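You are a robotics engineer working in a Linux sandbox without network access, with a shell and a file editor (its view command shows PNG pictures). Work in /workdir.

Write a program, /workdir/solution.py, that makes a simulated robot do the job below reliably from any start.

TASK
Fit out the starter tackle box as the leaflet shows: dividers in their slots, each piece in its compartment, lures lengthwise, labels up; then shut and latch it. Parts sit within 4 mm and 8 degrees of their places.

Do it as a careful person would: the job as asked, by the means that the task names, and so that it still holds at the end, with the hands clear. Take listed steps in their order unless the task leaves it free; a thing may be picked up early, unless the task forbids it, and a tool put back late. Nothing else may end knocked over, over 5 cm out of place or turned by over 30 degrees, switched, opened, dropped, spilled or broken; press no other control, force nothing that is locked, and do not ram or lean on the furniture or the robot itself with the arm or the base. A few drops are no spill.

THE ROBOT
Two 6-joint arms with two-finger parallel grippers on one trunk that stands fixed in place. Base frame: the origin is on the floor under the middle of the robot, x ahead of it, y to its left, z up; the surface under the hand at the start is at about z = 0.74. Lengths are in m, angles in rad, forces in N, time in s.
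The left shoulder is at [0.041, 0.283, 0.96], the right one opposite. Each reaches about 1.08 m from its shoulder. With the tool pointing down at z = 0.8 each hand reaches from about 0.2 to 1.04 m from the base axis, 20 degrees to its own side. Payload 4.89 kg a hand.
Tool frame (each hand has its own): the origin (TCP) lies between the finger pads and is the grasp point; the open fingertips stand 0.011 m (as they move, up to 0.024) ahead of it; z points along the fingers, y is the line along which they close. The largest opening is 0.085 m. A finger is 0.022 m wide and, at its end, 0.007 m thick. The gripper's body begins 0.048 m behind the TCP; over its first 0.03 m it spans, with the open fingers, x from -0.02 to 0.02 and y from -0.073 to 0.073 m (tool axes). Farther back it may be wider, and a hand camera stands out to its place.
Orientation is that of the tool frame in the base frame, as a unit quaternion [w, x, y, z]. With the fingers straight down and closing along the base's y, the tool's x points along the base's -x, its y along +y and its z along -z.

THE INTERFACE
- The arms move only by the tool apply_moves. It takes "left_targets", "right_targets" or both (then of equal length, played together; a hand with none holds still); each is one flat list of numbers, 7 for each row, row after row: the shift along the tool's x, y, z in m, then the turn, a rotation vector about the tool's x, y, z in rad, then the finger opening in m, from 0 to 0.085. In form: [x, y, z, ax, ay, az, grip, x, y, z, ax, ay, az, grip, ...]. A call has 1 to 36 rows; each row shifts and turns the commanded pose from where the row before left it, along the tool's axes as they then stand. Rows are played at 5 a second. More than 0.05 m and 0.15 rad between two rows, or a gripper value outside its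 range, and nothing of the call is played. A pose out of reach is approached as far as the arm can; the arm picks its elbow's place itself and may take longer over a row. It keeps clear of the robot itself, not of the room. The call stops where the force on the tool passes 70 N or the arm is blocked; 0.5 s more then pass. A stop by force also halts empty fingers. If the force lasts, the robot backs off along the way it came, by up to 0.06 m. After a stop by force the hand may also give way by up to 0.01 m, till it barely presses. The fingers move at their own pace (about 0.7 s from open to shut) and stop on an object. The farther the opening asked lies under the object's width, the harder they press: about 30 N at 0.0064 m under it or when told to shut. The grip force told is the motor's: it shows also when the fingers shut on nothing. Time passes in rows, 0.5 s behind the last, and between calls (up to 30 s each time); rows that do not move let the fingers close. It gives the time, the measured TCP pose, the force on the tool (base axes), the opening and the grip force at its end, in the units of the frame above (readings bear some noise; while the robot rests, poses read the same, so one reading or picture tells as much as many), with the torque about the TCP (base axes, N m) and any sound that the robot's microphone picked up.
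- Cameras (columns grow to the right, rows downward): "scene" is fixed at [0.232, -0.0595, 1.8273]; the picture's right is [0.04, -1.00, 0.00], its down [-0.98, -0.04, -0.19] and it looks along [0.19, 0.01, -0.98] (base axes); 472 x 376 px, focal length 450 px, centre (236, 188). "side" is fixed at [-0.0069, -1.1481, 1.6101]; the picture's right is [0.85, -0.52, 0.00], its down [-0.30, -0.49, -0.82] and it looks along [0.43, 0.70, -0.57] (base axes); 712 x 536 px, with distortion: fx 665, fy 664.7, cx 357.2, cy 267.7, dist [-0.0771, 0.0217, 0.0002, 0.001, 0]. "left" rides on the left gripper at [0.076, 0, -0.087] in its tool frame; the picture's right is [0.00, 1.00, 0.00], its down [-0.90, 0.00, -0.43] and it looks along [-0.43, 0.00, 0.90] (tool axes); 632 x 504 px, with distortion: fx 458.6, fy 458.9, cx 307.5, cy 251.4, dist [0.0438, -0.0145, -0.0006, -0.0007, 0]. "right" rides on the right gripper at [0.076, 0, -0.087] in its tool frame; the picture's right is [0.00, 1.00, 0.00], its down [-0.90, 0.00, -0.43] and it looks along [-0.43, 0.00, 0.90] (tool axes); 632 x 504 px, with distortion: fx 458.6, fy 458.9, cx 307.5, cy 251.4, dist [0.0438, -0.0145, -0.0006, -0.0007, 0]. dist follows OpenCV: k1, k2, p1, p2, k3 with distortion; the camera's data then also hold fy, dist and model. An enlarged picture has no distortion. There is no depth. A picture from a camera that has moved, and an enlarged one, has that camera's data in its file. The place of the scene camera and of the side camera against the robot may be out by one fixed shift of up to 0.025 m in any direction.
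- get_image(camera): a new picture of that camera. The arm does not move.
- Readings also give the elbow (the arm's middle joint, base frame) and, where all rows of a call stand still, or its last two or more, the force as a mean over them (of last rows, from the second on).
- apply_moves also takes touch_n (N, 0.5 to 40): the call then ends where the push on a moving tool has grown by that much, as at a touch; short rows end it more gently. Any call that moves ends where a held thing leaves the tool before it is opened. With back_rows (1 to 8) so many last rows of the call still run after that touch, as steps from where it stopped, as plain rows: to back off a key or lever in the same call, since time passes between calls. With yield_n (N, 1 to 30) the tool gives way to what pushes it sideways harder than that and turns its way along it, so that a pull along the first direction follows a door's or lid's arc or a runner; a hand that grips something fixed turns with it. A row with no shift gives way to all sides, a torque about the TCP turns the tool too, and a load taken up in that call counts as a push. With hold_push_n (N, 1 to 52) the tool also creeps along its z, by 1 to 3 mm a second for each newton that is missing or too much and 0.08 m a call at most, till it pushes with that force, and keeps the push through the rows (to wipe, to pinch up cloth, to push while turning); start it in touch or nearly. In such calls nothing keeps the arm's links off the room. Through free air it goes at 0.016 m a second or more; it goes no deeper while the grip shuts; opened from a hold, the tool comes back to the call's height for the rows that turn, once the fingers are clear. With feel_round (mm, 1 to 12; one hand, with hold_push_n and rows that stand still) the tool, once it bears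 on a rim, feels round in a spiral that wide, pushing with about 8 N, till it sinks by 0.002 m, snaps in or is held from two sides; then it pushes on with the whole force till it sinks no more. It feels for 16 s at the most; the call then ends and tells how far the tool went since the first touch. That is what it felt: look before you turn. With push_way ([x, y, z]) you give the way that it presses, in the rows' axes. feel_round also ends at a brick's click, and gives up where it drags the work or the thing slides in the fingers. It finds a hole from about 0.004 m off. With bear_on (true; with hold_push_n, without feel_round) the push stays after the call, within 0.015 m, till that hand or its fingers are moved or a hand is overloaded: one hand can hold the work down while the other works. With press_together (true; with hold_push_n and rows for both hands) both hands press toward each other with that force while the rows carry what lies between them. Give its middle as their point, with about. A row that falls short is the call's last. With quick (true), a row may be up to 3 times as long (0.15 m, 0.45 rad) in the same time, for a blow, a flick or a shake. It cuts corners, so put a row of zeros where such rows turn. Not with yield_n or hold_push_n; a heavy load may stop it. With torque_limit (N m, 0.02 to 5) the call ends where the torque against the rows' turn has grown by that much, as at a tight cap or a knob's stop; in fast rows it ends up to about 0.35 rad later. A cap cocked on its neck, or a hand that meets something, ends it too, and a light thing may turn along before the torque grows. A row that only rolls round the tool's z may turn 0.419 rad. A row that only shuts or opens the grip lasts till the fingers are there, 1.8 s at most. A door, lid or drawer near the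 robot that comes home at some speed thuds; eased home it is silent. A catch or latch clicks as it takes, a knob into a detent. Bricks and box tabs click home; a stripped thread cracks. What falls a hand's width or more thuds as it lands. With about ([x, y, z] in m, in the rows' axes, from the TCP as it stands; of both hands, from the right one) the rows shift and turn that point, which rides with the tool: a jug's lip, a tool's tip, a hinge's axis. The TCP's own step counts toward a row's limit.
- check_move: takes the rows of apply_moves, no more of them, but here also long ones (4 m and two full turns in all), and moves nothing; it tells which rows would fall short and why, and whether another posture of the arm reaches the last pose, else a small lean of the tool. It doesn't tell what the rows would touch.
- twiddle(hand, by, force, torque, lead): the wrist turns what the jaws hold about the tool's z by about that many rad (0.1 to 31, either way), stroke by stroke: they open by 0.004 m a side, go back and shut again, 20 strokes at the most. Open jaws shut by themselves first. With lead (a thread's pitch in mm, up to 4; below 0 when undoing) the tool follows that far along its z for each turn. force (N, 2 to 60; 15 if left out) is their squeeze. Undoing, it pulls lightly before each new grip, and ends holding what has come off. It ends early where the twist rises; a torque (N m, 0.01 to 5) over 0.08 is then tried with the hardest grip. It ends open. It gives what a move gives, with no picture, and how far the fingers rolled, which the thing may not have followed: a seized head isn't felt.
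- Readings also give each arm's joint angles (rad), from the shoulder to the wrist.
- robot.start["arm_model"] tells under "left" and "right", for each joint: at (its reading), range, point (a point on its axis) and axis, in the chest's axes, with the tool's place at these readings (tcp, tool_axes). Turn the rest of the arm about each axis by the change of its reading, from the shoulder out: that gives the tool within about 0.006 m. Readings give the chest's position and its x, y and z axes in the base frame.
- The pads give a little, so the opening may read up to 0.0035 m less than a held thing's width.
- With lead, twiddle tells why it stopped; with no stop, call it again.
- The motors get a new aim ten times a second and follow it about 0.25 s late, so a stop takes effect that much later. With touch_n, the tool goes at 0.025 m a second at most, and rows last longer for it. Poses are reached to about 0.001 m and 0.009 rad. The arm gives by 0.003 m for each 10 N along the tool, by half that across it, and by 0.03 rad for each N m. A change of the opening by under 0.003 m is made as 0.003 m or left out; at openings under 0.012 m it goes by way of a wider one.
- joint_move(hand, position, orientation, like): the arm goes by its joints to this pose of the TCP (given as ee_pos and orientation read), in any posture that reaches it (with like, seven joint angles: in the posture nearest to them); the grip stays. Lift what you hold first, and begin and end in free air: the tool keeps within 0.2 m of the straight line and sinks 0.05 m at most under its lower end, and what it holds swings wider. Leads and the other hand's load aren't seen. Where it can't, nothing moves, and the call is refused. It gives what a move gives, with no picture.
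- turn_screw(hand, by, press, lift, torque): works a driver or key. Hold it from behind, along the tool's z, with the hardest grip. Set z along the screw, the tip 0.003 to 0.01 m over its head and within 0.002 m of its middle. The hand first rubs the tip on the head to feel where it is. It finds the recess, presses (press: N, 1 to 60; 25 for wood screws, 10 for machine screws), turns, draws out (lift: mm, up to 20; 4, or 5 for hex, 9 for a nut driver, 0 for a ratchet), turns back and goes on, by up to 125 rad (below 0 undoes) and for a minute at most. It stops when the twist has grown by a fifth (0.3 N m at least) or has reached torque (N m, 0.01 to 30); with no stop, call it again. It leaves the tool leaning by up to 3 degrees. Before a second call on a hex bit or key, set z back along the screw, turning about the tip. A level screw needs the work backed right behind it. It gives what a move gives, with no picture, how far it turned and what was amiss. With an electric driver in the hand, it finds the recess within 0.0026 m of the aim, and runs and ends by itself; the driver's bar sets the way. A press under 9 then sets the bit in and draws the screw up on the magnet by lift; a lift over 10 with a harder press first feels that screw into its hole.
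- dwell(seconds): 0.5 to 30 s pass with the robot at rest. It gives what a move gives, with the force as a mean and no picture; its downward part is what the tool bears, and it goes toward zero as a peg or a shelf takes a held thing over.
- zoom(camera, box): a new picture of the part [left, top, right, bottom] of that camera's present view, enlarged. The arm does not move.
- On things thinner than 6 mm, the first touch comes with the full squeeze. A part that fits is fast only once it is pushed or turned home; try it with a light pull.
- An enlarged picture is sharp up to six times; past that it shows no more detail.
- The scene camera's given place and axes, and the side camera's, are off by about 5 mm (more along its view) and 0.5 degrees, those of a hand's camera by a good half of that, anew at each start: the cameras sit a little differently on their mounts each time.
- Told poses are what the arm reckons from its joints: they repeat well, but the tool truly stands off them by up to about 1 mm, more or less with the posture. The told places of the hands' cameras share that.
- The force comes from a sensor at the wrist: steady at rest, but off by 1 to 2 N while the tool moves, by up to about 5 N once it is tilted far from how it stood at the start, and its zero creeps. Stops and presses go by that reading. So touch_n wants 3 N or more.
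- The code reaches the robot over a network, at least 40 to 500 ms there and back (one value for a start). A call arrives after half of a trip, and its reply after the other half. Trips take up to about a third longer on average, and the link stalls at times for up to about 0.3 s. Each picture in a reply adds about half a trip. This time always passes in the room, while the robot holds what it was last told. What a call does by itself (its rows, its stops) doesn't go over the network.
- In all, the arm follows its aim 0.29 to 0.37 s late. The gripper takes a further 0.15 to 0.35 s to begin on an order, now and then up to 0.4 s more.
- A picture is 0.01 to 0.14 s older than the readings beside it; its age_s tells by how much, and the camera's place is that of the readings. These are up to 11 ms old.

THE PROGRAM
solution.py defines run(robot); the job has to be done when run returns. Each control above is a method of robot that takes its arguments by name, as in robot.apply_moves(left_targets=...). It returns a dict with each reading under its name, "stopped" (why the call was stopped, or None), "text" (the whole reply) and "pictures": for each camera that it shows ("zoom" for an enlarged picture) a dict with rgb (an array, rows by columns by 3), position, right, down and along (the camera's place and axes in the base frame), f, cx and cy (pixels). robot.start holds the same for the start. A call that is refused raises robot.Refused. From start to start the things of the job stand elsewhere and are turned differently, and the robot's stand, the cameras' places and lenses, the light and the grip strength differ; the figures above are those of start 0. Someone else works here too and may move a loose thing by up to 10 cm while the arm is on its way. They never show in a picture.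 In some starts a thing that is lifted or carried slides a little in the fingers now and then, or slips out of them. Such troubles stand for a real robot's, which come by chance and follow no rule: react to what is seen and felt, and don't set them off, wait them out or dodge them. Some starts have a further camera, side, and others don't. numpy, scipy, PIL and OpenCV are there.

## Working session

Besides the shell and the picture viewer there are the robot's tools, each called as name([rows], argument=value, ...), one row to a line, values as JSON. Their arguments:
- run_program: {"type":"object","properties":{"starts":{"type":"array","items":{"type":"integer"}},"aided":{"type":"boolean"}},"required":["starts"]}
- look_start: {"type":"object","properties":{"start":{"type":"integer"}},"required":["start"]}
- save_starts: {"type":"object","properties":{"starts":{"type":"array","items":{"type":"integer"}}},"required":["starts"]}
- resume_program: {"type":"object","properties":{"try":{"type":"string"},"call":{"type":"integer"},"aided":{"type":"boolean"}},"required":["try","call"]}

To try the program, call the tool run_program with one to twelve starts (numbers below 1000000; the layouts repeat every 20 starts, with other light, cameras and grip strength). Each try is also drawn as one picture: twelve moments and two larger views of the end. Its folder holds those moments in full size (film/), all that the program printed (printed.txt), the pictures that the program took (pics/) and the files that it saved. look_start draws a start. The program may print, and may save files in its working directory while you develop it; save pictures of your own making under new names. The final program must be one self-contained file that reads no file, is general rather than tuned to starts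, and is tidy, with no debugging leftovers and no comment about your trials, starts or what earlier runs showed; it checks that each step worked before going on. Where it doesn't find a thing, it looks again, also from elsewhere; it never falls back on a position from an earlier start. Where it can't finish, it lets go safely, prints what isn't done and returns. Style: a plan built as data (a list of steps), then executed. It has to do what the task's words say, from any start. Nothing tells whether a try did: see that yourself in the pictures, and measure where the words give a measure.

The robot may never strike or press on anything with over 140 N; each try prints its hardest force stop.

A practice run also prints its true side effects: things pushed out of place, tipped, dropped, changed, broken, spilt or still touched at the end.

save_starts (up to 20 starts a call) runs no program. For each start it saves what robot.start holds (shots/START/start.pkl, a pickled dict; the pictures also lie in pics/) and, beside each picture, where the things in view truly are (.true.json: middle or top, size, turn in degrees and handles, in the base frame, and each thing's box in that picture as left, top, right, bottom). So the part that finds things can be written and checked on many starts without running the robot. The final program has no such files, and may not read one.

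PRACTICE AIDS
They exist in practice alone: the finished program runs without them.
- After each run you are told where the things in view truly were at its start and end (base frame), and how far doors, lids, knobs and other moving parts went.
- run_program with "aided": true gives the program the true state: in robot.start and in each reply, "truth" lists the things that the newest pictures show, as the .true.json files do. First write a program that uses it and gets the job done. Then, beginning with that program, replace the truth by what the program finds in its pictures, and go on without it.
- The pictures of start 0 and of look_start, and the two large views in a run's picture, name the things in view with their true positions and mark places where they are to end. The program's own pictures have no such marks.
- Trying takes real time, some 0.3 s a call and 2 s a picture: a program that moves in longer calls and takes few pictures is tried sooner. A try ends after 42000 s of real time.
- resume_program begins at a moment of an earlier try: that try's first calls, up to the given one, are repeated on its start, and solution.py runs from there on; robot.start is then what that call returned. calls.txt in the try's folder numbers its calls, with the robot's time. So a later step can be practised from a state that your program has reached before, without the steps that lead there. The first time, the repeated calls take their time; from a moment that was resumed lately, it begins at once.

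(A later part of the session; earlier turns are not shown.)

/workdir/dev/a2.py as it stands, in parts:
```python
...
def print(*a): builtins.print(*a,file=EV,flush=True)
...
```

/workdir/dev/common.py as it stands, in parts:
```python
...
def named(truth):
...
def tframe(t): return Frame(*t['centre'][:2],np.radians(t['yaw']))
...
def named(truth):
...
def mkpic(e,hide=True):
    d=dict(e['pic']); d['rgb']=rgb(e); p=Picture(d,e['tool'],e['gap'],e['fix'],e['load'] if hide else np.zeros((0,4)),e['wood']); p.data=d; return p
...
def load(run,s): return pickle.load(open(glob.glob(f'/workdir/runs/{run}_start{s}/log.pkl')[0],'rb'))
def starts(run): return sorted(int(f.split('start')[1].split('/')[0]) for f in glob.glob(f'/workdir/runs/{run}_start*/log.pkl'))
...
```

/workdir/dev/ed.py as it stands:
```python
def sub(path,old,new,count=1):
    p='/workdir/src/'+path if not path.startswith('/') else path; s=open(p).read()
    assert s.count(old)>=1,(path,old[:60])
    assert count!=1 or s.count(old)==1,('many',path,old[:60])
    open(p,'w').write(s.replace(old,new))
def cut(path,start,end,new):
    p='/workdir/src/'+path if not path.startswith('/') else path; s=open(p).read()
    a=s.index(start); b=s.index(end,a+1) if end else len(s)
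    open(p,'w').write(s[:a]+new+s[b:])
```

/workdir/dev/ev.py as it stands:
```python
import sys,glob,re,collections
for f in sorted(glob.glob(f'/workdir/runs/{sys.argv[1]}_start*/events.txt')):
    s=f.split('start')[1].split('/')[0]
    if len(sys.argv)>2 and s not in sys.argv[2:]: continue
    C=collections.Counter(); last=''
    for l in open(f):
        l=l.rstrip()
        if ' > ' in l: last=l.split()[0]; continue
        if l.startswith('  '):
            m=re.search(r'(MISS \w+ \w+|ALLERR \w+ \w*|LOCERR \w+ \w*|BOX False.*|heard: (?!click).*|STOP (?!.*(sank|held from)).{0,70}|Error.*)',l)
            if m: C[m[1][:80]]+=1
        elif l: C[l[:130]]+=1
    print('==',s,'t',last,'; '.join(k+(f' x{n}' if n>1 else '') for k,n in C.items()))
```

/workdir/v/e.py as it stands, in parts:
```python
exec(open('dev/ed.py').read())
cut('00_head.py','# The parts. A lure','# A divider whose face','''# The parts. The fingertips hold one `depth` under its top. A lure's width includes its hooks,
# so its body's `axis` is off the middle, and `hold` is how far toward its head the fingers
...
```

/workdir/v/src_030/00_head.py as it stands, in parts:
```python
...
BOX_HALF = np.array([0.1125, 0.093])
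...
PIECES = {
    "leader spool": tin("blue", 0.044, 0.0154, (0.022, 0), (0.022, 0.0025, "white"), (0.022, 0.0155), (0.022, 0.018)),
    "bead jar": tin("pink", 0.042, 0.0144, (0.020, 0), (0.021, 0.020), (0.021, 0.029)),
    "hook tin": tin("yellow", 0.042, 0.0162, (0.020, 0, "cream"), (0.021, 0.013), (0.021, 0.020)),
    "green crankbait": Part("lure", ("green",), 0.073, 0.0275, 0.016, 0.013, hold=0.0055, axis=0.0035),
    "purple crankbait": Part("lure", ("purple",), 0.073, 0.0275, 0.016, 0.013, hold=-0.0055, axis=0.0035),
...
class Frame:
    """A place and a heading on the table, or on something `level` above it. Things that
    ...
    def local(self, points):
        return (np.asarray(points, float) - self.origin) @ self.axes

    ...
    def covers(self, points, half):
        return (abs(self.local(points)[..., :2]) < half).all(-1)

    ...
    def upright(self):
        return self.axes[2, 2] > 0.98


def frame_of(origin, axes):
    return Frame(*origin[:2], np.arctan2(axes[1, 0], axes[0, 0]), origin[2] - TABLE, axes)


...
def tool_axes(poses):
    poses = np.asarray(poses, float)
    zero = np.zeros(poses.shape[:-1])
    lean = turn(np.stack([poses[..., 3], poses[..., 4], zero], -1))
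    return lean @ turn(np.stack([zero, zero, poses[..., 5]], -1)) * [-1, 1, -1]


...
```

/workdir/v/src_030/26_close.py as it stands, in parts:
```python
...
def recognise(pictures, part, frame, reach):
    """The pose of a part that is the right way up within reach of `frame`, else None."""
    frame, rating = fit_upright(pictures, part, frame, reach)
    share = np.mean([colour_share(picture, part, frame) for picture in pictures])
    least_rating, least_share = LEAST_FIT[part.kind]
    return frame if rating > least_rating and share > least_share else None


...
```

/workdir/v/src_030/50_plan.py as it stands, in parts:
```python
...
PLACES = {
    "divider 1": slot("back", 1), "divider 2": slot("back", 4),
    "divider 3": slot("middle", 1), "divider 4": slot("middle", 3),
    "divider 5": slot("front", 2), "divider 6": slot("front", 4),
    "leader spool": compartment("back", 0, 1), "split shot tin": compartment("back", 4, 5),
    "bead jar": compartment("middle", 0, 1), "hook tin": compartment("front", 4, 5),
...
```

run_program(starts=[220,221,222,223,224,225,226,227,228,229], aided=true)

```text
start 220: the program ran to its end; ended at 618 s after 344 calls; force stops 0; side effects: none; picture: runs/030_start220/film.png
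truly, at the start (base frame, m): starter tackle box middle [0.495, -0.094, 0.76], turned -110.0 degrees; divider middle [0.53, 0.255, 0.762], turned -90.0 degrees; divider middle [0.53, 0.221, 0.762], turned -90.0 degrees; divider middle [0.53, 0.187, 0.762], turned -90.0 degrees; divider middle [0.53, 0.153, 0.762], turned -90.0 degrees; divider middle [0.53, 0.119, 0.762], turned -90.0 degrees; divider middle [0.53, 0.085, 0.762], turned -90.0 degrees; leader spool middle [0.417, 0.203, 0.749], turned 67.0 degrees; popper middle [0.588, -0.505, 0.749], turned 14.0 degrees; split shot tin middle [0.385, 0.097, 0.75], turned -139.0 degrees; bead jar middle [0.615, 0.186, 0.754], turned -73.0 degrees; bobber middle [0.614, -0.281, 0.756], turned -121.0 degrees; crankbait middle [0.452, -0.296, 0.748], turned 112.0 degrees; crankbait middle [0.313, -0.195, 0.748], turned -27.0 degrees; cannonball sinker middle [0.465, -0.431, 0.753], turned -106.0 degrees; hook tin middle [0.305, 0.007, 0.75], turned -106.0 degrees
truly, at the end (base frame, m): starter tackle box middle [0.499, -0.098, 0.76], turned -109.0 degrees; divider middle [0.575, -0.067, 0.761], turned -109.0 degrees; divider middle [0.538, -0.17, 0.761], turned -109.0 degrees; divider middle [0.517, -0.046, 0.761], turned -109.0 degrees; divider middle [0.493, -0.115, 0.761], turned -110.0 degrees; divider middle [0.447, -0.061, 0.761], turned 71.0 degrees; divider middle [0.424, -0.13, 0.761], turned -109.0 degrees; leader spool middle [0.584, -0.039, 0.753], turned 46.0 degrees; popper middle [0.588, -0.505, 0.749], turned 14.0 degrees; split shot tin middle [0.529, -0.195, 0.754], turned -164.0 degrees; bead jar middle [0.527, -0.021, 0.758], turned -64.0 degrees; bobber middle [0.506, -0.081, 0.76], turned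 -139.0 degrees; crankbait middle [0.452, -0.296, 0.748], turned 112.0 degrees; crankbait middle [0.313, -0.195, 0.748], turned -27.0 degrees; cannonball sinker middle [0.435, -0.093, 0.757], turned -127.0 degrees; hook tin middle [0.414, -0.155, 0.754], turned -92.0 degrees

start 221: the program ran to its end; ended at 682 s after 355 calls; force stops 0; side effects: none; picture: runs/030_start221/film.png
truly, at the start (base frame, m): starter tackle box middle [0.661, -0.011, 0.76], turned 4.0 degrees; divider middle [0.554, 0.315, 0.762], turned -58.0 degrees; divider middle [0.572, 0.286, 0.762], turned -58.0 degrees; divider middle [0.59, 0.257, 0.762], turned -58.0 degrees; divider middle [0.608, 0.229, 0.762], turned -58.0 degrees; divider middle [0.626, 0.2, 0.762], turned -58.0 degrees; divider middle [0.644, 0.171, 0.762], turned -58.0 degrees; leader spool middle [0.5, 0.013, 0.749], turned 80.0 degrees; popper middle [0.391, -0.331, 0.749], turned 132.0 degrees; split shot tin middle [0.377, 0.075, 0.75], turned -130.0 degrees; bead jar middle [0.322, 0.194, 0.754], turned 3.0 degrees; bobber middle [0.624, -0.285, 0.756], turned 32.0 degrees; crankbait middle [0.394, -0.024, 0.748], turned 174.0 degrees; crankbait middle [0.492, -0.069, 0.748], turned -112.0 degrees; cannonball sinker middle [0.528, -0.387, 0.753], turned 5.0 degrees; hook tin middle [0.427, 0.2, 0.75], turned 143.0 degrees
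truly, at the end (base frame, m): starter tackle box middle [0.665, -0.021, 0.76], turned 5.0 degrees; divider middle [0.605, 0.034, 0.761], turned 5.0 degrees; divider middle [0.714, 0.044, 0.761], turned 5.0 degrees; divider middle [0.609, -0.026, 0.761], turned -175.0 degrees; divider middle [0.683, -0.019, 0.761], turned -175.0 degrees; divider middle [0.652, -0.084, 0.761], turned -175.0 degrees; divider middle [0.725, -0.078, 0.761], turned -175.0 degrees; leader spool middle [0.579, 0.032, 0.753], turned 149.0 degrees; popper middle [0.391, -0.331, 0.749], turned 132.0 degrees; split shot tin middle [0.741, 0.048, 0.754], turned -37.0 degrees; bead jar middle [0.585, -0.031, 0.758], turned 8.0 degrees; bobber middle [0.647, -0.023, 0.76], turned -50.0 degrees; crankbait middle [0.394, -0.024, 0.748], turned 174.0 degrees; crankbait middle [0.492, -0.069, 0.748], turned -112.0 degrees; cannonball sinker middle [0.689, -0.081, 0.757], turned -84.0 degrees; hook tin middle [0.75, -0.075, 0.754], turned 122.0 degrees

start 222: the program ran to its end; ended at 726 s after 343 calls; force stops 0; side effects: none; picture: runs/030_start222/film.png
truly, at the start (base frame, m): starter tackle box middle [0.63, -0.043, 0.76], turned 149.0 degrees; divider middle [0.607, 0.323, 0.762], turned -67.0 degrees; divider middle [0.62, 0.292, 0.762], turned -67.0 degrees; divider middle [0.633, 0.26, 0.762], turned -67.0 degrees; divider middle [0.646, 0.229, 0.762], turned -67.0 degrees; divider middle [0.659, 0.198, 0.762], turned -67.0 degrees; divider middle [0.673, 0.166, 0.762], turned -67.0 degrees; leader spool middle [0.505, 0.289, 0.749], turned 148.0 degrees; popper middle [0.424, -0.368, 0.749], turned 89.0 degrees; split shot tin middle [0.476, 0.15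, 0.75], turned 20.0 degrees; bead jar middle [0.439, -0.015, 0.754], turned 52.0 degrees; bobber middle [0.624, -0.246, 0.756], turned -64.0 degrees; crankbait middle [0.792, -0.301, 0.748], turned 79.0 degrees; crankbait middle [0.623, -0.455, 0.748], turned -119.0 degrees; cannonball sinker middle [0.503, -0.281, 0.753], turned -169.0 degrees; hook tin middle [0.858, 0.213, 0.75], turned 55.0 degrees
truly, at the end (base frame, m): starter tackle box middle [0.629, -0.043, 0.76], turned 148.0 degrees; divider middle [0.644, -0.125, 0.761], turned -32.0 degrees; divider middle [0.55, -0.067, 0.761], turned -32.0 degrees; divider middle [0.676, -0.072, 0.761], turned -32.0 degrees; divider middle [0.614, -0.034, 0.761], turned -32.0 degrees; divider middle [0.676, -0.001, 0.761], turned -32.0 degrees; divider middle [0.614, 0.037, 0.761], turned -32.0 degrees; leader spool middle [0.667, -0.141, 0.753], turned -156.0 degrees; popper middle [0.424, -0.368, 0.749], turned 89.0 degrees; split shot tin middle [0.528, -0.051, 0.754], turned 71.0 degrees; bead jar middle [0.699, -0.087, 0.758], turned 67.0 degrees; bobber middle [0.645, -0.053, 0.76], turned -6.0 degrees; crankbait middle [0.792, -0.301, 0.748], turned 79.0 degrees; crankbait middle [0.623, -0.455, 0.748], turned -119.0 degrees; cannonball sinker middle [0.647, 0.018, 0.756], turned -116.0 degrees; hook tin middle [0.592, 0.052, 0.754], turned 56.0 degrees

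start 223: the program ran to its end; ended at 559 s after 324 calls; force stops 0; side effects: none; picture: runs/030_start223/film.png
truly, at the start (base frame, m): starter tackle box middle [0.584, -0.101, 0.76], turned -139.0 degrees; divider middle [0.697, 0.253, 0.762], turned -89.0 degrees; divider middle [0.698, 0.219, 0.762], turned -89.0 degrees; divider middle [0.699, 0.185, 0.762], turned -89.0 degrees; divider middle [0.699, 0.151, 0.762], turned -89.0 degrees; divider middle [0.7, 0.117, 0.762], turned -89.0 degrees; divider middle [0.701, 0.083, 0.762], turned -89.0 degrees; leader spool middle [0.795, 0.177, 0.749], turned 86.0 degrees; popper middle [0.566, -0.285, 0.749], turned 173.0 degrees; split shot tin middle [0.695, 0.314, 0.75], turned 168.0 degrees; bead jar middle [0.531, 0.283, 0.754], turned -19.0 degrees; bobber middle [0.799, -0.016, 0.756], turned -32.0 degrees; crankbait middle [0.701, -0.535, 0.748], turned -73.0 degrees; crankbait middle [0.498, -0.391, 0.748], turned 54.0 degrees; cannonball sinker middle [0.431, -0.37, 0.753], turned -168.0 degrees; hook tin middle [0.511, 0.143, 0.75], turned -140.0 degrees
truly, at the end (base frame, m): starter tackle box middle [0.595, -0.1, 0.76], turned -139.0 degrees; divider middle [0.676, -0.109, 0.761], turned -139.0 degrees; divider middle [0.594, -0.182, 0.761], turned -139.0 degrees; divider middle [0.636, -0.064, 0.761], turned -139.0 degrees; divider middle [0.581, -0.112, 0.761], turned -139.0 degrees; divider middle [0.568, -0.042, 0.761], turned -139.0 degrees; divider middle [0.513, -0.091, 0.761], turned -139.0 degrees; leader spool middle [0.697, -0.091, 0.753], turned 45.0 degrees; popper middle [0.566, -0.285, 0.749], turned 173.0 degrees; split shot tin middle [0.575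, -0.198, 0.754], turned 121.0 degrees; bead jar middle [0.657, -0.045, 0.758], turned -7.0 degrees; bobber middle [0.609, -0.087, 0.76], turned -82.0 degrees; crankbait middle [0.701, -0.535, 0.748], turned -73.0 degrees; crankbait middle [0.498, -0.391, 0.748], turned 54.0 degrees; cannonball sinker middle [0.541, -0.065, 0.757], turned 142.0 degrees; hook tin middle [0.493, -0.111, 0.754], turned -130.0 degrees

start 224: the program ran to its end; ended at 549 s after 308 calls; force stops 0; side effects: none; picture: runs/030_start224/film.png
truly, at the start (base frame, m): starter tackle box middle [0.493, -0.057, 0.76], turned -179.0 degrees; divider middle [0.48, 0.3, 0.762], turned -101.0 degrees; divider middle [0.473, 0.266, 0.762], turned -101.0 degrees; divider middle [0.467, 0.233, 0.762], turned -101.0 degrees; divider middle [0.46, 0.2, 0.762], turned -101.0 degrees; divider middle [0.454, 0.166, 0.762], turned -101.0 degrees; divider middle [0.447, 0.133, 0.762], turned -101.0 degrees; leader spool middle [0.381, 0.393, 0.749], turned -64.0 degrees; popper middle [0.549, -0.394, 0.749], turned -132.0 degrees; split shot tin middle [0.631, 0.412, 0.75], turned 7.0 degrees; bead jar middle [0.325, 0.234, 0.754], turned 35.0 degrees; bobber middle [0.332, -0.135, 0.756], turned 113.0 degrees; crankbait middle [0.354, -0.219, 0.748], turned -113.0 degrees; crankbait middle [0.303, 0.014, 0.748], turned -155.0 degrees; cannonball sinker middle [0.336, -0.339, 0.753], turned -179.0 degrees; hook tin middle [0.326, 0.146, 0.75], turned 17.0 degrees
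truly, at the end (base frame, m): starter tackle box middle [0.493, -0.053, 0.76], turned -179.0 degrees; divider middle [0.55, -0.113, 0.761], turned -179.0 degrees; divider middle [0.44, -0.116, 0.761], turned -179.0 degrees; divider middle [0.548, -0.053, 0.761], turned -179.0 degrees; divider middle [0.476, -0.053, 0.761], turned -179.0 degrees; divider middle [0.51, 0.008, 0.761], turned -179.0 degrees; divider middle [0.438, 0.007, 0.761], turned -179.0 degrees; leader spool middle [0.577, -0.113, 0.753], turned -152.0 degrees; popper middle [0.549, -0.394, 0.749], turned -132.0 degrees; split shot tin middle [0.413, -0.116, 0.754], turned -65.0 degrees; bead jar middle [0.573, -0.052, 0.758], turned 32.0 degrees; bobber middle [0.511, -0.051, 0.76], turned 24.0 degrees; crankbait middle [0.354, -0.219, 0.748], turned -113.0 degrees; crankbait middle [0.303, 0.014, 0.748], turned -155.0 degrees; cannonball sinker middle [0.475, 0.006, 0.757], turned -178.0 degrees; hook tin middle [0.408, 0.006, 0.754], turned 16.0 degrees

start 225: the program ran to its end; ended at 1572 s after 824 calls; force stops 0; side effects: none; picture: runs/030_start225/film.png
truly, at the start (base frame, m): starter tackle box middle [0.642, -0.098, 0.76], turned -12.0 degrees; divider middle [0.737, 0.278, 0.762], turned -103.0 degrees; divider middle [0.73, 0.245, 0.762], turned -103.0 degrees; divider middle [0.723, 0.212, 0.762], turned -103.0 degrees; divider middle [0.715, 0.179, 0.762], turned -103.0 degrees; divider middle [0.708, 0.146, 0.762], turned -103.0 degrees; divider middle [0.7, 0.113, 0.762], turned -103.0 degrees; leader spool middle [0.536, 0.136, 0.749], turned -53.0 degrees; popper middle [0.583, -0.492, 0.749], turned -174.0 degrees; split shot tin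 middle [0.44, -0.094, 0.75], turned -163.0 degrees; bead jar middle [0.583, 0.257, 0.754], turned -77.0 degrees; bobber middle [0.446, -0.206, 0.756], turned 24.0 degrees; crankbait middle [0.538, -0.307, 0.748], turned 56.0 degrees; crankbait middle [0.451, -0.308, 0.748], turned 76.0 degrees; cannonball sinker middle [0.809, -0.303, 0.753], turned 47.0 degrees; hook tin middle [0.429, 0.123, 0.75], turned -112.0 degrees
truly, at the end (base frame, m): starter tackle box middle [0.64, -0.104, 0.76], turned -12.0 degrees; divider middle [0.599, -0.033, 0.761], turned -12.0 degrees; divider middle [0.707, -0.056, 0.761], turned -12.0 degrees; divider middle [0.586, -0.093, 0.761], turned 168.0 degrees; divider middle [0.658, -0.109, 0.761], turned -12.0 degrees; divider middle [0.61, -0.16, 0.761], turned -12.0 degrees; divider middle [0.681, -0.176, 0.761], turned -12.0 degrees; leader spool middle [0.573, -0.027, 0.753], turned 122.0 degrees; popper middle [0.583, -0.492, 0.749], turned -174.0 degrees; split shot tin middle [0.734, -0.063, 0.754], turned -94.0 degrees; bead jar middle [0.56, -0.087, 0.758], turned -91.0 degrees; bobber middle [0.621, -0.102, 0.759], turned -37.0 degrees; crankbait middle [0.538, -0.307, 0.748], turned 56.0 degrees; crankbait middle [0.451, -0.308, 0.748], turned 76.0 degrees; cannonball sinker middle [0.645, -0.168, 0.757], turned 43.0 degrees; hook tin middle [0.709, -0.181, 0.754], turned -120.0 degrees

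start 226: the program ran to its end; ended at 1863 s after 659 calls; force stops 0; side effects: none; picture: runs/030_start226/film.png
truly, at the start (base frame, m): starter tackle box middle [0.516, -0.012, 0.76], turned 17.0 degrees; divider middle [0.594, 0.352, 0.762], turned -94.0 degrees; divider middle [0.592, 0.318, 0.762], turned -94.0 degrees; divider middle [0.59, 0.284, 0.762], turned -94.0 degrees; divider middle [0.588, 0.25, 0.762], turned -94.0 degrees; divider middle [0.586, 0.216, 0.762], turned -94.0 degrees; divider middle [0.584, 0.182, 0.762], turned -94.0 degrees; leader spool middle [0.425, 0.318, 0.749], turned 143.0 degrees; popper middle [0.432, -0.244, 0.749], turned 97.0 degrees; split shot tin middle [0.326, 0.099, 0.75], turned 137.0 degrees; bead jar middle [0.448, 0.169, 0.754], turned -31.0 degrees; bobber middle [0.696, -0.138, 0.756], turned -173.0 degrees; crankbait middle [0.675, -0.291, 0.748], turned 41.0 degrees; crankbait middle [0.341, -0.003, 0.748], turned -106.0 degrees; cannonball sinker middle [0.324, -0.216, 0.753], turned -46.0 degrees; hook tin middle [0.74, 0.112, 0.75], turned 159.0 degrees
truly, at the end (base frame, m): starter tackle box middle [0.497, -0.018, 0.76], turned 19.0 degrees; divider middle [0.425, 0.022, 0.761], turned -161.0 degrees; divider middle [0.529, 0.058, 0.761], turned -161.0 degrees; divider middle [0.445, -0.035, 0.761], turned -161.0 degrees; divider middle [0.514, -0.012, 0.761], turned -161.0 degrees; divider middle [0.5, -0.081, 0.761], turned -161.0 degrees; divider middle [0.569, -0.057, 0.761], turned -161.0 degrees; leader spool middle [0.4, 0.013, 0.753], turned -105.0 degrees; popper middle [0.432, -0.244, 0.749], turned 97.0 degrees; split shot tin middle [0.556,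 0.067, 0.754], turned -113.0 degrees; bead jar middle [0.442, -0.323, 0.761], turned -178.0 degrees; bobber middle [0.481, -0.022, 0.76], turned 116.0 degrees; crankbait middle [0.675, -0.291, 0.748], turned 41.0 degrees; crankbait middle [0.341, -0.003, 0.748], turned -106.0 degrees; cannonball sinker middle [0.536, -0.07, 0.757], turned 35.0 degrees; hook tin middle [0.595, -0.048, 0.754], turned 155.0 degrees

start 227: the program ran to its end; ended at 780 s after 390 calls; force stops 0; side effects: none; picture: runs/030_start227/film.png
truly, at the start (base frame, m): starter tackle box middle [0.582, -0.009, 0.76], turned -49.0 degrees; divider middle [0.796, 0.288, 0.762], turned -86.0 degrees; divider middle [0.799, 0.254, 0.762], turned -86.0 degrees; divider middle [0.802, 0.22, 0.762], turned -86.0 degrees; divider middle [0.804, 0.186, 0.762], turned -86.0 degrees; divider middle [0.807, 0.152, 0.762], turned -86.0 degrees; divider middle [0.809, 0.118, 0.762], turned -86.0 degrees; leader spool middle [0.461, 0.283, 0.749], turned -138.0 degrees; popper middle [0.521, -0.383, 0.749], turned 36.0 degrees; split shot tin middle [0.691, 0.317, 0.75], turned -82.0 degrees; bead jar middle [0.607, 0.274, 0.754], turned 137.0 degrees; bobber middle [0.577, -0.301, 0.756], turned -27.0 degrees; crankbait middle [0.79, -0.18, 0.748], turned 3.0 degrees; crankbait middle [0.615, -0.204, 0.748], turned -17.0 degrees; cannonball sinker middle [0.49, -0.191, 0.753], turned 29.0 degrees; hook tin middle [0.521, 0.436, 0.75], turned -152.0 degrees
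truly, at the end (base frame, m): starter tackle box middle [0.577, -0.02, 0.76], turned -47.0 degrees; divider middle [0.585, 0.061, 0.761], turned -48.0 degrees; divider middle [0.66, -0.02, 0.761], turned -47.0 degrees; divider middle [0.539, 0.02, 0.761], turned -47.0 degrees; divider middle [0.589, -0.034, 0.761], turned -47.0 degrees; divider middle [0.52, -0.048, 0.761], turned -47.0 degrees; divider middle [0.569, -0.102, 0.761], turned -47.0 degrees; leader spool middle [0.566, 0.082, 0.753], turned 84.0 degrees; popper middle [0.521, -0.383, 0.749], turned 36.0 degrees; split shot tin middle [0.677, -0.04, 0.754], turned 153.0 degrees; bead jar middle [0.521, 0.041, 0.758], turned 149.0 degrees; bobber middle [0.565, -0.007, 0.76], turned 15.0 degrees; crankbait middle [0.79, -0.18, 0.748], turned 3.0 degrees; crankbait middle [0.615, -0.204, 0.748], turned -17.0 degrees; cannonball sinker middle [0.543, -0.075, 0.757], turned 73.0 degrees; hook tin middle [0.59, -0.124, 0.754], turned -146.0 degrees

start 228: the program ran to its end; ended at 1007 s after 542 calls; force stops 0; side effects: none; picture: runs/030_start228/film.png
truly, at the start (base frame, m): starter tackle box middle [0.436, 0.058, 0.76], turned -106.0 degrees; divider middle [0.571, 0.398, 0.762], turned -90.0 degrees; divider middle [0.571, 0.364, 0.762], turned -90.0 degrees; divider middle [0.571, 0.33, 0.762], turned -90.0 degrees; divider middle [0.571, 0.296, 0.762], turned -90.0 degrees; divider middle [0.571, 0.262, 0.762], turned -90.0 degrees; divider middle [0.571, 0.228, 0.762], turned -90.0 degrees; leader spool middle [0.417, 0.328, 0.749], turned 39.0 degrees; popper middle [0.517, -0.164, 0.749], turned 17.0 degrees; split shot tin middle [0.738, 0.303, 0.75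], turned 121.0 degrees; bead jar middle [0.679, 0.431, 0.754], turned -138.0 degrees; bobber middle [0.338, -0.154, 0.756], turned 75.0 degrees; crankbait middle [0.726, -0.023, 0.748], turned -175.0 degrees; crankbait middle [0.432, -0.325, 0.748], turned 137.0 degrees; cannonball sinker middle [0.602, -0.34, 0.753], turned -78.0 degrees; hook tin middle [0.565, 0.508, 0.75], turned -136.0 degrees
truly, at the end (base frame, m): starter tackle box middle [0.44, 0.056, 0.76], turned -106.0 degrees; divider middle [0.514, 0.093, 0.761], turned -106.0 degrees; divider middle [0.484, -0.014, 0.761], turned -106.0 degrees; divider middle [0.456, 0.109, 0.761], turned -106.0 degrees; divider middle [0.436, 0.038, 0.761], turned -106.0 degrees; divider middle [0.386, 0.09, 0.761], turned -106.0 degrees; divider middle [0.367, 0.019, 0.761], turned -106.0 degrees; leader spool middle [0.521, 0.119, 0.753], turned 17.0 degrees; popper middle [0.517, -0.164, 0.749], turned 17.0 degrees; split shot tin middle [0.476, -0.04, 0.754], turned 112.0 degrees; bead jar middle [0.464, 0.134, 0.758], turned -125.0 degrees; bobber middle [0.444, 0.075, 0.76], turned -176.0 degrees; crankbait middle [0.726, -0.023, 0.748], turned -175.0 degrees; crankbait middle [0.432, -0.325, 0.748], turned 137.0 degrees; cannonball sinker middle [0.374, 0.055, 0.757], turned 123.0 degrees; hook tin middle [0.359, -0.007, 0.754], turned -125.0 degrees

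start 229: the program ran to its end; ended at 662 s after 331 calls; force stops 0; side effects: none; picture: runs/030_start229/film.png
truly, at the start (base frame, m): starter tackle box middle [0.553, -0.103, 0.76], turned 63.0 degrees; divider middle [0.67, 0.251, 0.762], turned -68.0 degrees; divider middle [0.683, 0.22, 0.762], turned -68.0 degrees; divider middle [0.696, 0.188, 0.762], turned -68.0 degrees; divider middle [0.708, 0.157, 0.762], turned -68.0 degrees; divider middle [0.721, 0.125, 0.762], turned -68.0 degrees; divider middle [0.734, 0.094, 0.762], turned -68.0 degrees; leader spool middle [0.464, 0.223, 0.749], turned 125.0 degrees; popper middle [0.405, -0.389, 0.749], turned -81.0 degrees; split shot tin middle [0.544, 0.174, 0.75], turned 144.0 degrees; bead jar middle [0.494, 0.089, 0.754], turned -70.0 degrees; bobber middle [0.431, -0.282, 0.756], turned 37.0 degrees; crankbait middle [0.481, -0.4, 0.748], turned 86.0 degrees; crankbait middle [0.431, -0.483, 0.748], turned 168.0 degrees; cannonball sinker middle [0.714, -0.46, 0.753], turned -6.0 degrees; hook tin middle [0.549, 0.287, 0.75], turned -43.0 degrees
truly, at the end (base frame, m): starter tackle box middle [0.555, -0.111, 0.76], turned 63.0 degrees; divider middle [0.475, -0.132, 0.761], turned -117.0 degrees; divider middle [0.525, -0.034, 0.761], turned 63.0 degrees; divider middle [0.529, -0.16, 0.761], turned -117.0 degrees; divider middle [0.563, -0.094, 0.761], turned -117.0 degrees; divider middle [0.601, -0.155, 0.761], turned -117.0 degrees; divider middle [0.634, -0.09, 0.761], turned -117.0 degrees; leader spool middle [0.462, -0.156, 0.753], turned 63.0 degrees; popper middle [0.405, -0.389, 0.749], turned -81.0 degrees; split shot tin middle [0.54, -0.008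, 0.754], turned 45.0 degrees; bead jar middle [0.516, -0.183, 0.758], turned -69.0 degrees; bobber middle [0.544, -0.126, 0.76], turned 9.0 degrees; crankbait middle [0.481, -0.4, 0.748], turned 86.0 degrees; crankbait middle [0.431, -0.483, 0.748], turned 168.0 degrees; cannonball sinker middle [0.616, -0.121, 0.757], turned -13.0 degrees; hook tin middle [0.646, -0.064, 0.754], turned -38.0 degrees
```

```bash
cd /workdir; python3 dev/ev.py 030 | cut -c1-700; grep -m1 -A8 Error runs/030_start220/events.txt | cut -c1-200
```

```text
== 220 t 618 STOP stopped in row 4 (left hand): the held thing left the tool; the comman; stow hook tin: the hook tin has not come along; Error 338, in take_up x54; TypeError: can't multiply sequence by non-int of type 'numpy.bool' x54; stow popper: can't multiply sequence by non-int of type 'numpy.bool' x18; stow green crankbait: can't multiply sequence by non-int of type 'numpy.bool' x18; stow purple crankbait: can't multiply sequence by non-int of type 'numpy.bool' x18; Not done: stow popper, stow green crankbait, stow purple crankbait, stow sinker, stow bobber, stow hook tin, stow bead jar, stow s
== 221 t 682 STOP stopped in row 9 (left hand): the held thing left the tool; the comman; heard: thud; stow split shot tin: the left hand did not get there: stopped in row 9 (left hand): the held thing left the tool; the commanded po; stow split shot tin: the split shot tin has slipped out; Error 338, in take_up x54; TypeError: can't multiply sequence by non-int of type 'numpy.bool' x54; stow popper: can't multiply sequence by non-int of type 'numpy.bool' x18; stow green crankbait: can't multiply sequence by non-int of type 'numpy.bool' x18; stow purple crankbait: can't multiply sequence by non-int of type 'numpy.bool' x18; LOCERR bobber ; Not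 done: stow popper, stow green crankbait, stow pu
== 222 t 726 STOP stopped in row 4 (left hand): the held thing left the tool; the comman; Error 338, in take_up x54; TypeError: can't multiply sequence by non-int of type 'numpy.bool' x54; stow popper: can't multiply sequence by non-int of type 'numpy.bool' x18; stow green crankbait: can't multiply sequence by non-int of type 'numpy.bool' x18; stow purple crankbait: can't multiply sequence by non-int of type 'numpy.bool' x18; MISS sinker 1; stow sinker: the sinker is no longer where it was; MISS sinker 2 x2; Not done: stow popper, stow green crankbait, stow purple crankbait, stow sinker, stow bobber, stow hook tin, stow bead jar, stow s
== 223 t 558 STOP stopped in row 4 (left hand): the held thing left the tool; the comman; stow divider 1: the divider 1 has not come along; MISS split shot x4; stow split shot tin: the split shot tin is no longer where it was; Error 338, in take_up x54; TypeError: can't multiply sequence by non-int of type 'numpy.bool' x54; stow popper: can't multiply sequence by non-int of type 'numpy.bool' x18; stow green crankbait: can't multiply sequence by non-int of type 'numpy.bool' x18; stow purple crankbait: can't multiply sequence by non-int of type 'numpy.bool' x18; Not done: stow popper, stow green crankbait, stow purple crankbait, stow sinker, stow bobber, stow hook tin, stow bead jar, stow s
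== 224 t 549 Error 338, in take_up x54; TypeError: can't multiply sequence by non-int of type 'numpy.bool' x54; stow popper: can't multiply sequence by non-int of type 'numpy.bool' x18; stow green crankbait: can't multiply sequence by non-int of type 'numpy.bool' x18; stow purple crankbait: can't multiply sequence by non-int of type 'numpy.bool' x18; Not done: stow popper, stow green crankbait, stow purple crankbait, stow sinker, stow bobber, stow hook tin, stow bead jar, stow s
== 225 t 1572 STOP stopped in row 3 (left hand): the held thing left the tool; the comman; Error 338, in take_up x54; TypeError: can't multiply sequence by non-int of type 'numpy.bool' x54; stow popper: can't multiply sequence by non-int of type 'numpy.bool' x18; stow green crankbait: can't multiply sequence by non-int of type 'numpy.bool' x18; stow purple crankbait: can't multiply sequence by non-int of type 'numpy.bool' x18; STOP stopped in row 4 (right hand): the held thing left the tool; the comma; stow bobber: the bobber has not come along; LOCERR bobber  x2; LOCERR sinker  x26; stow sinker: the sinker does not sit in its place x5; Not done: stow popper, stow green crankbait, stow purpl
== 226 t 1863 STOP stopped in row 1 (left hand): the held thing left the tool; the comman; stow divider 1: the divider 1 has not come along; STOP stopped in row 4 (left hand): the held thing left the tool; the comman; stow divider 3: the divider 3 has not come along; stow divider 3: the divider 3 does not go into its place x2; STOP stopped in row 3 (left hand): the held thing left the tool; the comman; STOP stopped in row 10 (left hand): the held thing left the tool; the comma; stow bead jar: the left hand did not get there: stopped in row 10 (left hand): the held thing left the tool; the commanded pose is; stow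 bead jar: the bead jar has slipped out; MISS all bead; ALLERR bead jar x16; stow
== 227 t 780 BOX False 0.0 check_box x2; MISS hook tin x4; stow hook tin: the hook tin is no longer where it was; STOP stopped in row 4 (left hand): the held thing left the tool; the comman; stow hook tin: the hook tin has not come along; Error 338, in take_up x54; TypeError: can't multiply sequence by non-int of type 'numpy.bool' x54; stow popper: can't multiply sequence by non-int of type 'numpy.bool' x18; stow green crankbait: can't multiply sequence by non-int of type 'numpy.bool' x18; stow purple crankbait: can't multiply sequence by non-int of type 'numpy.bool' x18; Not done: stow popper, stow green crankbait, stow purple crankbait, stow sinker, stow bobber, stow hook tin, stow bead ja
== 228 t 1007 Error 338, in take_up x54; TypeError: can't multiply sequence by non-int of type 'numpy.bool' x54; stow popper: can't multiply sequence by non-int of type 'numpy.bool' x18; stow green crankbait: can't multiply sequence by non-int of type 'numpy.bool' x18; stow purple crankbait: can't multiply sequence by non-int of type 'numpy.bool' x18; LOCERR bobber  x9; stow bobber: the bobber does not sit in its place x2; LOCERR sinker  x3; Not done: stow popper, stow green crankbait, stow purple crankbait, stow sinker, stow bobber, stow hook tin, stow bead jar, stow s
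== 229 t 662 MISS leader spool x4; stow leader spool: the leader spool is no longer where it was; STOP stopped in row 4 (left hand): the held thing left the tool; the comman x2; stow split shot tin: the split shot tin has not come along; Error 338, in take_up x54; TypeError: can't multiply sequence by non-int of type 'numpy.bool' x54; stow popper: can't multiply sequence by non-int of type 'numpy.bool' x18; stow green crankbait: can't multiply sequence by non-int of type 'numpy.bool' x18; stow purple crankbait: can't multiply sequence by non-int of type 'numpy.bool' x18; Not done: stow popper, stow green crankbait, stow purple crankbait, stow sinker, stow bobber, stow hook tin, stow bead jar
  Error 338, in take_up
    grasp = None if stubborn else self.choose_grasp(name, (0.004, 0.0005))
                                  ~~~~~~~~~~~~~~~~~^^^^^^^^^^^^^^^^^^^^^^^
  File "solution.py", line 1992, in choose_grasp
    shape, frame = self.ways(name)[0]
                   ~~~~~~~~~^^^^^^
  File "solution.py", line 1906, in ways
    return ways_to_hold(self.parts[name], self.seen[name])
  File "solution.py", line 1319, in ways_to_hold
```

```bash
cd /workdir; python3 - <<'EOF'
exec(open('/workdir/dev/ed.py').read())
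sub('00_head.py','return self.axes[2, 2] > 0.98','return bool(self.axes[2, 2] > 0.98)')
EOF
grep -A26 "> stow sinker" runs/030_start225/events.txt | head -44 | cut -c1-150; echo; grep -A34 "> stow bobber" runs/030_start228/events.txt | head -40| cut -c1-150
```

```text
694 > stow sinker
  694 pick right ball 0 lean 0  room 20.0
  731 pick left ball 0 lean 0  room 8.4
  742 LOCERR sinker [2.1 1.8] 1
  743 LOCERR sinker [2.2 2.6] 1
  772 pick left ball 0 lean 0  room 8.5
  783 LOCERR sinker [2.3 2.1] 1
  811 pick left ball 0 lean 0  room 8.2
  822 LOCERR sinker [1.4 2.9] 1
  851 pick left ball 0 lean 0  room 8.8
  860 LOCERR sinker [1.7 2. ] 1
  861 LOCERR sinker [1.2 2.7] 1
stow sinker: the sinker does not sit in its place
  890 pick left ball 0 lean 0  room 7.6
  901 LOCERR sinker [1.7 2.3] 1
  930 pick left ball 0 lean 0  room 7.2
  939 LOCERR sinker [1.5 2.2] 1
  941 LOCERR sinker [1.1 3.5] 1
  969 pick left ball 0 lean 0  room 7.9
  980 LOCERR sinker [1.5 2.3] 1
  1009 pick left ball 0 lean 0  room 8.9
  1019 LOCERR sinker [1.5 2.1] 1
stow sinker: the sinker does not sit in its place
  1048 pick left ball 0 lean 0  room 8.2
  1057 LOCERR sinker [1.7 1.8] 1
  1059 LOCERR sinker [1.5 2.5] 1
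  1088 pick left ball 0 lean 0  room 7.2

519 > stow bobber
  519 pick right ball 0 lean 0  room 20.0
  554 pick left ball 0 lean 0  room 6.1
  596 pick left ball 0 lean 0  room 5.4
  602 LOCERR bobber [ 0.1 -2.7] 1
  604 LOCERR bobber [ 0.6 -2.7] 1
  632 pick left ball 0 lean 0  room 6.7
  638 LOCERR bobber [-0.5 -2.8] 1
  640 LOCERR bobber [ 0.2 -2.8] 1
  668 pick left ball 0 lean 0  room 7.3
stow bobber: the bobber does not sit in its place
  703 pick left ball 0 lean 0  room 7.1
  712 LOCERR bobber [-2.1 -2.1] 1
  714 LOCERR bobber [-2.3 -1.9] 1
  744 pick left ball 0 lean 0  room 6.1
  780 pick left ball 0 lean 0  room 7.1
  786 LOCERR bobber [-0.4 -2.6] 1
  816 pick left ball 0 lean 0  room 7.5
  821 LOCERR bobber [ 0.1 -3.1] 1
  823 LOCERR bobber [ 0.5 -2.9] 1
stow bobber: the bobber does not sit in its place
  RESULT bobber [-1.1 -1.4] yaw -70 tilt 0 boxerr [-0.6  0.3]
851 > stow sinker
  851 pick right ball 0 lean 0  room 20.0
  888 pick left ball 0 lean 0  room 8.3
  900 LOCERR sinker [-2.3 -1.4] 1
  932 pick left ball 0 lean 0  room 7.5
  968 pick left ball 0 lean 0  room 8.9
  973 LOCERR sinker [ 0.2 -2.7] 1
  975 LOCERR sinker [ 0.1 -3. ] 1
  RESULT sinker [ 0.9 -2.2] yaw -131 tilt 0 boxerr [-0.4  0.2]
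1003 > stow popper
  Error 338, in take_up
    grasp = None if stubborn else self.choose_grasp(name, (0.004, 0.0005))
                                  ~~~~~~~~~~~~~~~~~^^^^^^^^^^^^^^^^^^^^^^^
```

```bash
cd /workdir; grep -A40 "> stow bead jar" runs/030_start226/events.txt | head -40 | cut -c1-170; grep -h "RESULT \(sinker\|bobber\)" runs/030_start*/events.txt | cut -c1-100; grep -c drag runs/030_start*/events.txt | tr '\n' ' '
```

```text
673 > stow bead jar
  673 pick left tin 0 lean 0 60 room 20.0
  684 BOX True 2.1 look_at_box
  729 STOP stopped in row 10 (left hand): the held thing left the tool; the commanded pose is now the measured one
stow bead jar: the left hand did not get there: stopped in row 10 (left hand): the held thing left the tool; the commanded pose is now the measured one
stow bead jar: the bead jar has slipped out
  754 MISS all bead jar at [-63.8  94.9   0. ] true [(array([-159.8, -274.3,   21. ]), 90)]
  790 ALLERR bead jar [-25.1 342.4   6.6] tilt 179 true 90 box [-83.   60.9  27.6] tin
  790 pick left tin 0 lean 0.15  room 0.6
stow bead jar: the fingers missed the bead jar
  849 ALLERR bead jar [-23.3 345.    8.6] tilt 160 true 90 box [-80.4  62.2  29.6] tin
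  849 pick left tin 0 lean 0  room -0.6
stow bead jar: the fingers missed the bead jar
  896 BOX True 8.0 look_at_box
  920 ALLERR bead jar [-33.1 338.5   5.7] tilt 178 true 90 box [-82.5  60.5  26.7] tin
  920 pick left tin 0 lean 0  room 0.9
stow bead jar: the fingers missed the bead jar
  970 ALLERR bead jar [-32.8 338.5   6.4] tilt 177 true 90 box [-81.7  61.   27.4] tin
  970 pick left tin 0 lean 0.15  room 1.0
stow bead jar: the fingers missed the bead jar
  1014 ALLERR bead jar [-33.3 338.7   5.7] tilt 175 true 90 box [-82.2  60.6  26.7] tin
  1014 pick left tin 0 lean 0  room -0.5
stow bead jar: the fingers missed the bead jar
  1076 ALLERR bead jar [-32.7 338.7   5.8] tilt 178 true 90 box [-82.2  61.   26.8] tin
  1076 pick left tin 0 lean 0  room -0.4
stow bead jar: the fingers missed the bead jar
  1141 ALLERR bead jar [-33.3 338.9   7.2] tilt 180 true 90 box [-82.6  60.7  28.2] tin
  1141 pick left tin 0 lean 0  room 0.3
stow bead jar: the fingers missed the bead jar
  RESULT bead jar [ -73.1 -272.2] yaw 164 tilt 90 boxerr [-0.4 -0.7]
1189 > stow hook tin
  1189 pick left tin 0 lean 0  room 20.0
  1220 drag hook tin [ 2.5 -3.4  0. ] -0
  1229 touch -0.0
  RESULT hook tin [-1.5 -0.1] yaw 135 tilt 0 boxerr [-0.2 -0.1]
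1237 > stow popper
  Error 338, in take_up
    grasp = None if stubborn else self.choose_grasp(name, (0.004, 0.0005))
                                  ~~~~~~~~~~~~~~~~~^^^^^^^^^^^^^^^^^^^^^^^
  File "solution.py", line 1992, in choose_grasp
  RESULT bobber [-0.1  1.1] yaw -30 tilt 0 boxerr [-0.3 -0.1]
  RESULT sinker [-2.1 -1.1] yaw -18 tilt 0 boxerr [-0.4  0.1]
  RESULT bobber [ 0.1 -0.4] yaw -55 tilt 0 boxerr [ 0.3 -0.1]
  RESULT sinker [ 0.4 -0.9] yaw -89 tilt 0 boxerr [-0.1 -0.1]
  RESULT bobber [-0.6  0. ] yaw -154 tilt 0 boxerr [0.4 0.6]
  RESULT sinker [-1.2 -0.3] yaw 96 tilt 90 boxerr [0.6 0.7]
  RESULT bobber [-0.8 -0.6] yaw 57 tilt 0 boxerr [-0.4 -0.2]
  RESULT sinker [-0.5 -0.8] yaw -79 tilt 0 boxerr [-0.5 -0.4]
  RESULT bobber [ 0.2 -1.7] yaw -157 tilt 0 boxerr [-0.7 -0.3]
  RESULT sinker [-1.3  1.7] yaw 1 tilt 0 boxerr [-0.8 -0.8]
  RESULT bobber [-0.8 -2. ] yaw -25 tilt 59 boxerr [ 0.  -0.2]
  RESULT sinker [-0.1 -0.6] yaw 55 tilt 0 boxerr [ 0.1 -0. ]
  RESULT bobber [0.8 1.4] yaw 97 tilt 0 boxerr [ 1.1 -0.4]
  RESULT sinker [ 0.6 -0.8] yaw 16 tilt 0 boxerr [ 0.9 -0.1]
  RESULT bobber [0.6 0.1] yaw 62 tilt 0 boxerr [-0.7 -0.2]
  RESULT sinker [-1.2 -1.4] yaw 120 tilt 0 boxerr [-0.9  0.1]
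  RESULT bobber [-1.1 -1.4] yaw -70 tilt 0 boxerr [-0.6  0.3]
  RESULT sinker [ 0.9 -2.2] yaw -131 tilt 0 boxerr [-0.4  0.2]
  RESULT bobber [-0.1  3. ] yaw -54 tilt 0 boxerr [0.2 1.2]
  RESULT sinker [0.5 2.1] yaw -76 tilt 0 boxerr [0.7 1.3]
runs/030_start220/events.txt:4 runs/030_start221/events.txt:1 runs/030_start222/events.txt:3 runs/030_start223/events.txt:2 runs/030_start224/events.txt:3 runs/030_start225/events.txt:3 runs/030_start226/events.txt:6 runs/030_start227/events.txt:4 runs/030_start228/events.txt:4 runs/030_start229/events.txt:2 
```

```bash
cd /workdir; cat > dev/t_ball.py <<'EOF'
exec(open('/workdir/dev/common.py').read())
np.set_printoptions(precision=1)
run=sys.argv[1]
for s in (map(int,sys.argv[2:]) if sys.argv[2:] else starts(run)):
    L=load(run,s)
    for n in('bobber','sinker'):
        out=[]; last=None
        for e in L:
            T=named(e['truth'])
            if e['part']!=n or n not in T or 'box' not in T: continue
            c=np.array(T[n]['centre']); B=tframe(T['box'])
            if e['name']=='check_box': 
                d=(c-e['tool'][:3])@tool_axes(e['tool']); w=(B.axes.T@tool_axes(e['tool'])@[d[0],d[1],0])[:2]*1e3; out.append('hand%s'%w)
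            if e['name']=='examine_upright' and last!='examine_upright': out.append('-> %s'%((B.local(c)[:2]-PLACES[n][:2])*1e3))
            last=e['name']
        print(s,n,' '.join(out[:10]))
EOF
python3 dev/t_ball.py 030
```

```text
220 bobber hand[-1.1  0.6] -> [-0.1  1.1]
220 sinker hand[-0.5 -1.1] -> [-2.1 -1.1]
221 bobber hand[ 0.6 -0.9] -> [ 0.1 -0.4]
221 sinker hand[ 0.1 -0.2] -> [ 0.4 -0.9]
222 bobber hand[-0.6 -1. ] -> [-0.6  0. ]
222 sinker -> [ 37.9 354.3] -> [ 37.9 354.3] hand[-0.3 -3.4] -> [-1.2 -0.3]
223 bobber hand[0.2 0.4] -> [-0.8 -0.6]
223 sinker hand[ 0.1 -0. ] -> [-0.5 -0.8]
224 bobber hand[-0.2 -0.1] -> [ 0.2 -1.7]
224 sinker hand[0.4 0.9] -> [-1.3  1.7]
225 bobber hand[-0.3 -0.3] -> [-1. -1.] hand[-0.2 -0.8] -> [-0.8 -2. ] hand[-0.3 -2.1] -> [-0.8 -2. ]
225 sinker hand[ 0.2 -1. ] -> [-0.6 -2.7] hand[-0.5 -2.6] -> [-0.8 -1.7] hand[-0.7 -3.2] -> [ 0.6 -3.5] hand[-0.6 -3.5] -> [ 0.4 -2.5] hand[-0.4 -1.4] -> [-1.6 -2.9]
226 bobber hand[0.1 1.9] -> [0.8 1.4]
226 sinker hand[-0.7 -1.5] -> [ 0.6 -0.8]
227 bobber hand[0.4 1.2] -> [0.6 0.1]
227 sinker hand[ 0.1 -0.9] -> [-1.2 -1.4]
228 bobber hand[0.2 3.5] -> [1.5 0.4] hand[ 0.2 -3.3] -> [-0.3 -4.3] hand[-0.5 -2.1] -> [-1.8 -2.6] hand[ 0.4 -2.3] -> [ 0.1 -2.1] hand[ 0.  -2.5] -> [ 0.1 -2.1]
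228 sinker hand[0.2 2.6] -> [2.3 0.3] hand[-0.7 -3. ] -> [ 0.2 -3.4] hand[ 0.3 -2.2] -> [-0.1 -2.4] hand[-0.1 -2.5] -> [ 0.9 -2.2]
229 bobber hand[ 0.1 -0.5] -> [-0.1  3. ]
229 sinker hand[0.6 0.9] -> [0.5 2.1]
```

```bash
cd /workdir; cat > dev/t_aim.py <<'EOF'
exec(open('/workdir/dev/common.py').read())
np.set_printoptions(precision=1)
run=sys.argv[1]
for s in (map(int,sys.argv[2:]) if sys.argv[2:] else starts(run)):
    L=load(run,s); out={}
    for k,e in enumerate(L[:-1]):
        T=named(e['truth']); n=e['part']
        if e['name']!='aim_at' or n not in PIECES or n not in T or L[k+1]['name']!='aim_at' or n not in L[k+1]['seen']: continue
        c=np.array(T[n]['centre']); B=Frame(*e['box'])
        if B.covers(c,BOX_HALF): continue
        r=[]
        for x in (e,L[k+1]):
            f=recognise([mkpic(x)],PIECES[n],frame_of(*L[k+1]['seen'][n]),.006)
            if f: r.append((np.r_[f.xy-c[:2],0]@tool_axes(x['tool']))[:2]*1e3)
        out.setdefault(e['hand'],[]).append(n[:3]+''.join(map(str,r)))
    for h in out: print(s,h[0],' '.join(out[h]))
EOF
python3 dev/t_aim.py 030
```

```text
220 l lea[-1. -0.][-1. -0.] spl[-1.  -0.2][-1.  -0.2] bea[-1.4 -0.5][-1.5 -0.3] hoo[-0.7 -0.6][-0.9 -0.3]
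220 r hoo[-0.6  0.3][-0.6  0.2] bob[-1.3  0.7][-1.7  0.8] sin[-0.2  0.5][-0.5  0.5]
221 l lea[ 0.1 -0.3][ 0.1 -0.3] spl[-0.4 -0.4][-0.4 -0.4] spl[-0.5 -0.5][-0.5 -0.5] bea[0.4 0.3][0.2 0.2] hoo[-0.2  0.2][-0.2  0.5]
221 r bob[-1.2  0.1][ 0.6 -0. ] sin[-0.6 -0. ][-0.7 -0.3]
222 l lea[ 0.2 -0.4][-0.1 -0.2] spl[-0.1  0. ][-0.1  0.1] hoo[-0.5  0. ][-0.9  0.2]
222 r bea[ 0.4 -0.7][ 0.3 -0.7] bob[-0.2 -0.6][-0.6 -0.5] sin[0.5 0.4][0.1 0.2]
223 l lea[-0.2  0.8][-0.3  0.8] spl[-0.6  1. ] spl[0.6 0. ][0.5 0.1] bea[ 0.7 -0.3][ 0.7 -0.2] hoo[0.5 0.1][0.2 0.4]
223 r bob[-1.3  0.1][0.7 0. ] sin[-0.7  0.1][-0.8  0.4]
224 l lea[-0.1  0.3][-0.1  0.9] spl[0.2 1. ][-0.4  1.4] hoo[-0.4  0. ][-0.7  0.1] sin[-1.2 -0.4][-1.4 -0.4]
224 r bea[0.  0.9][-0.4  1.1] bob[-0.5  0.7][-0.9  0.5]
225 l lea[0.2 0.5][-0.5  0.4] bea[0.1 0.3][0.  0.1] hoo[-0.2  0.2][-0.3  0.3]
225 r spl[ 0.9 -0.2][ 0.8 -0.1] bob[ 0.3 -0.5][ 2.3 -0.5] bob[-0.1  1.7][0.2 2. ] sin[-0.2 -0.6][-1.4 -0.2]
226 l lea[ 0.2 -1.1][ 0. -1.] spl[-1.3  1. ][-1.5  0.5] bea[ 0.3 -0.3][ 0.3 -0.3] hoo[ 0.4 -1.2][ 0.1 -1. ]
226 r bob[-1.6  0.2][-2.2  0.2] sin[-1.  -0.4][-1.1 -0.5]
227 l lea[ 0.1 -0.2][ 0.  -0.1] spl[-0.1 -1.3][ 0. -1.] bea[-0.  -0.2][-0.4 -0.1] hoo[ 0.4 -0.8] hoo[-0.2 -0.4][-0.6 -0.2] hoo[0.6 0.2][0.3 0.1]
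227 r bob[-0.8  0.2][1.5 0. ] sin[0.1 0.6][0.2 0.7]
228 l lea[-0.1 -0.4][-0.5 -0.2] spl[-0.2  0. ][-0.2  0. ] bea[-0.4 -0.2][-0.4 -0.3] hoo[-0.6  0.1][-0.2 -0. ]
228 r bob[0.2 0.5][1.9 0.7] sin[-0.1 -0. ][-0.1  0.2]
229 l lea[-0.6  0.3] lea[ 0.1 -0.1][-0.4 -0.2] spl[-0.7  0.4][-0.9  0.4] spl[-1.1 -0.2][-1.1 -0.2] bea[-0.5 -0.7][-0.8 -0.6] hoo[-1.3  0.5][-1.2  0.5]
229 r bob[-0.2  0.1][-0.6  0.1] sin[0.3 0.4][-0.3  0.3]
```

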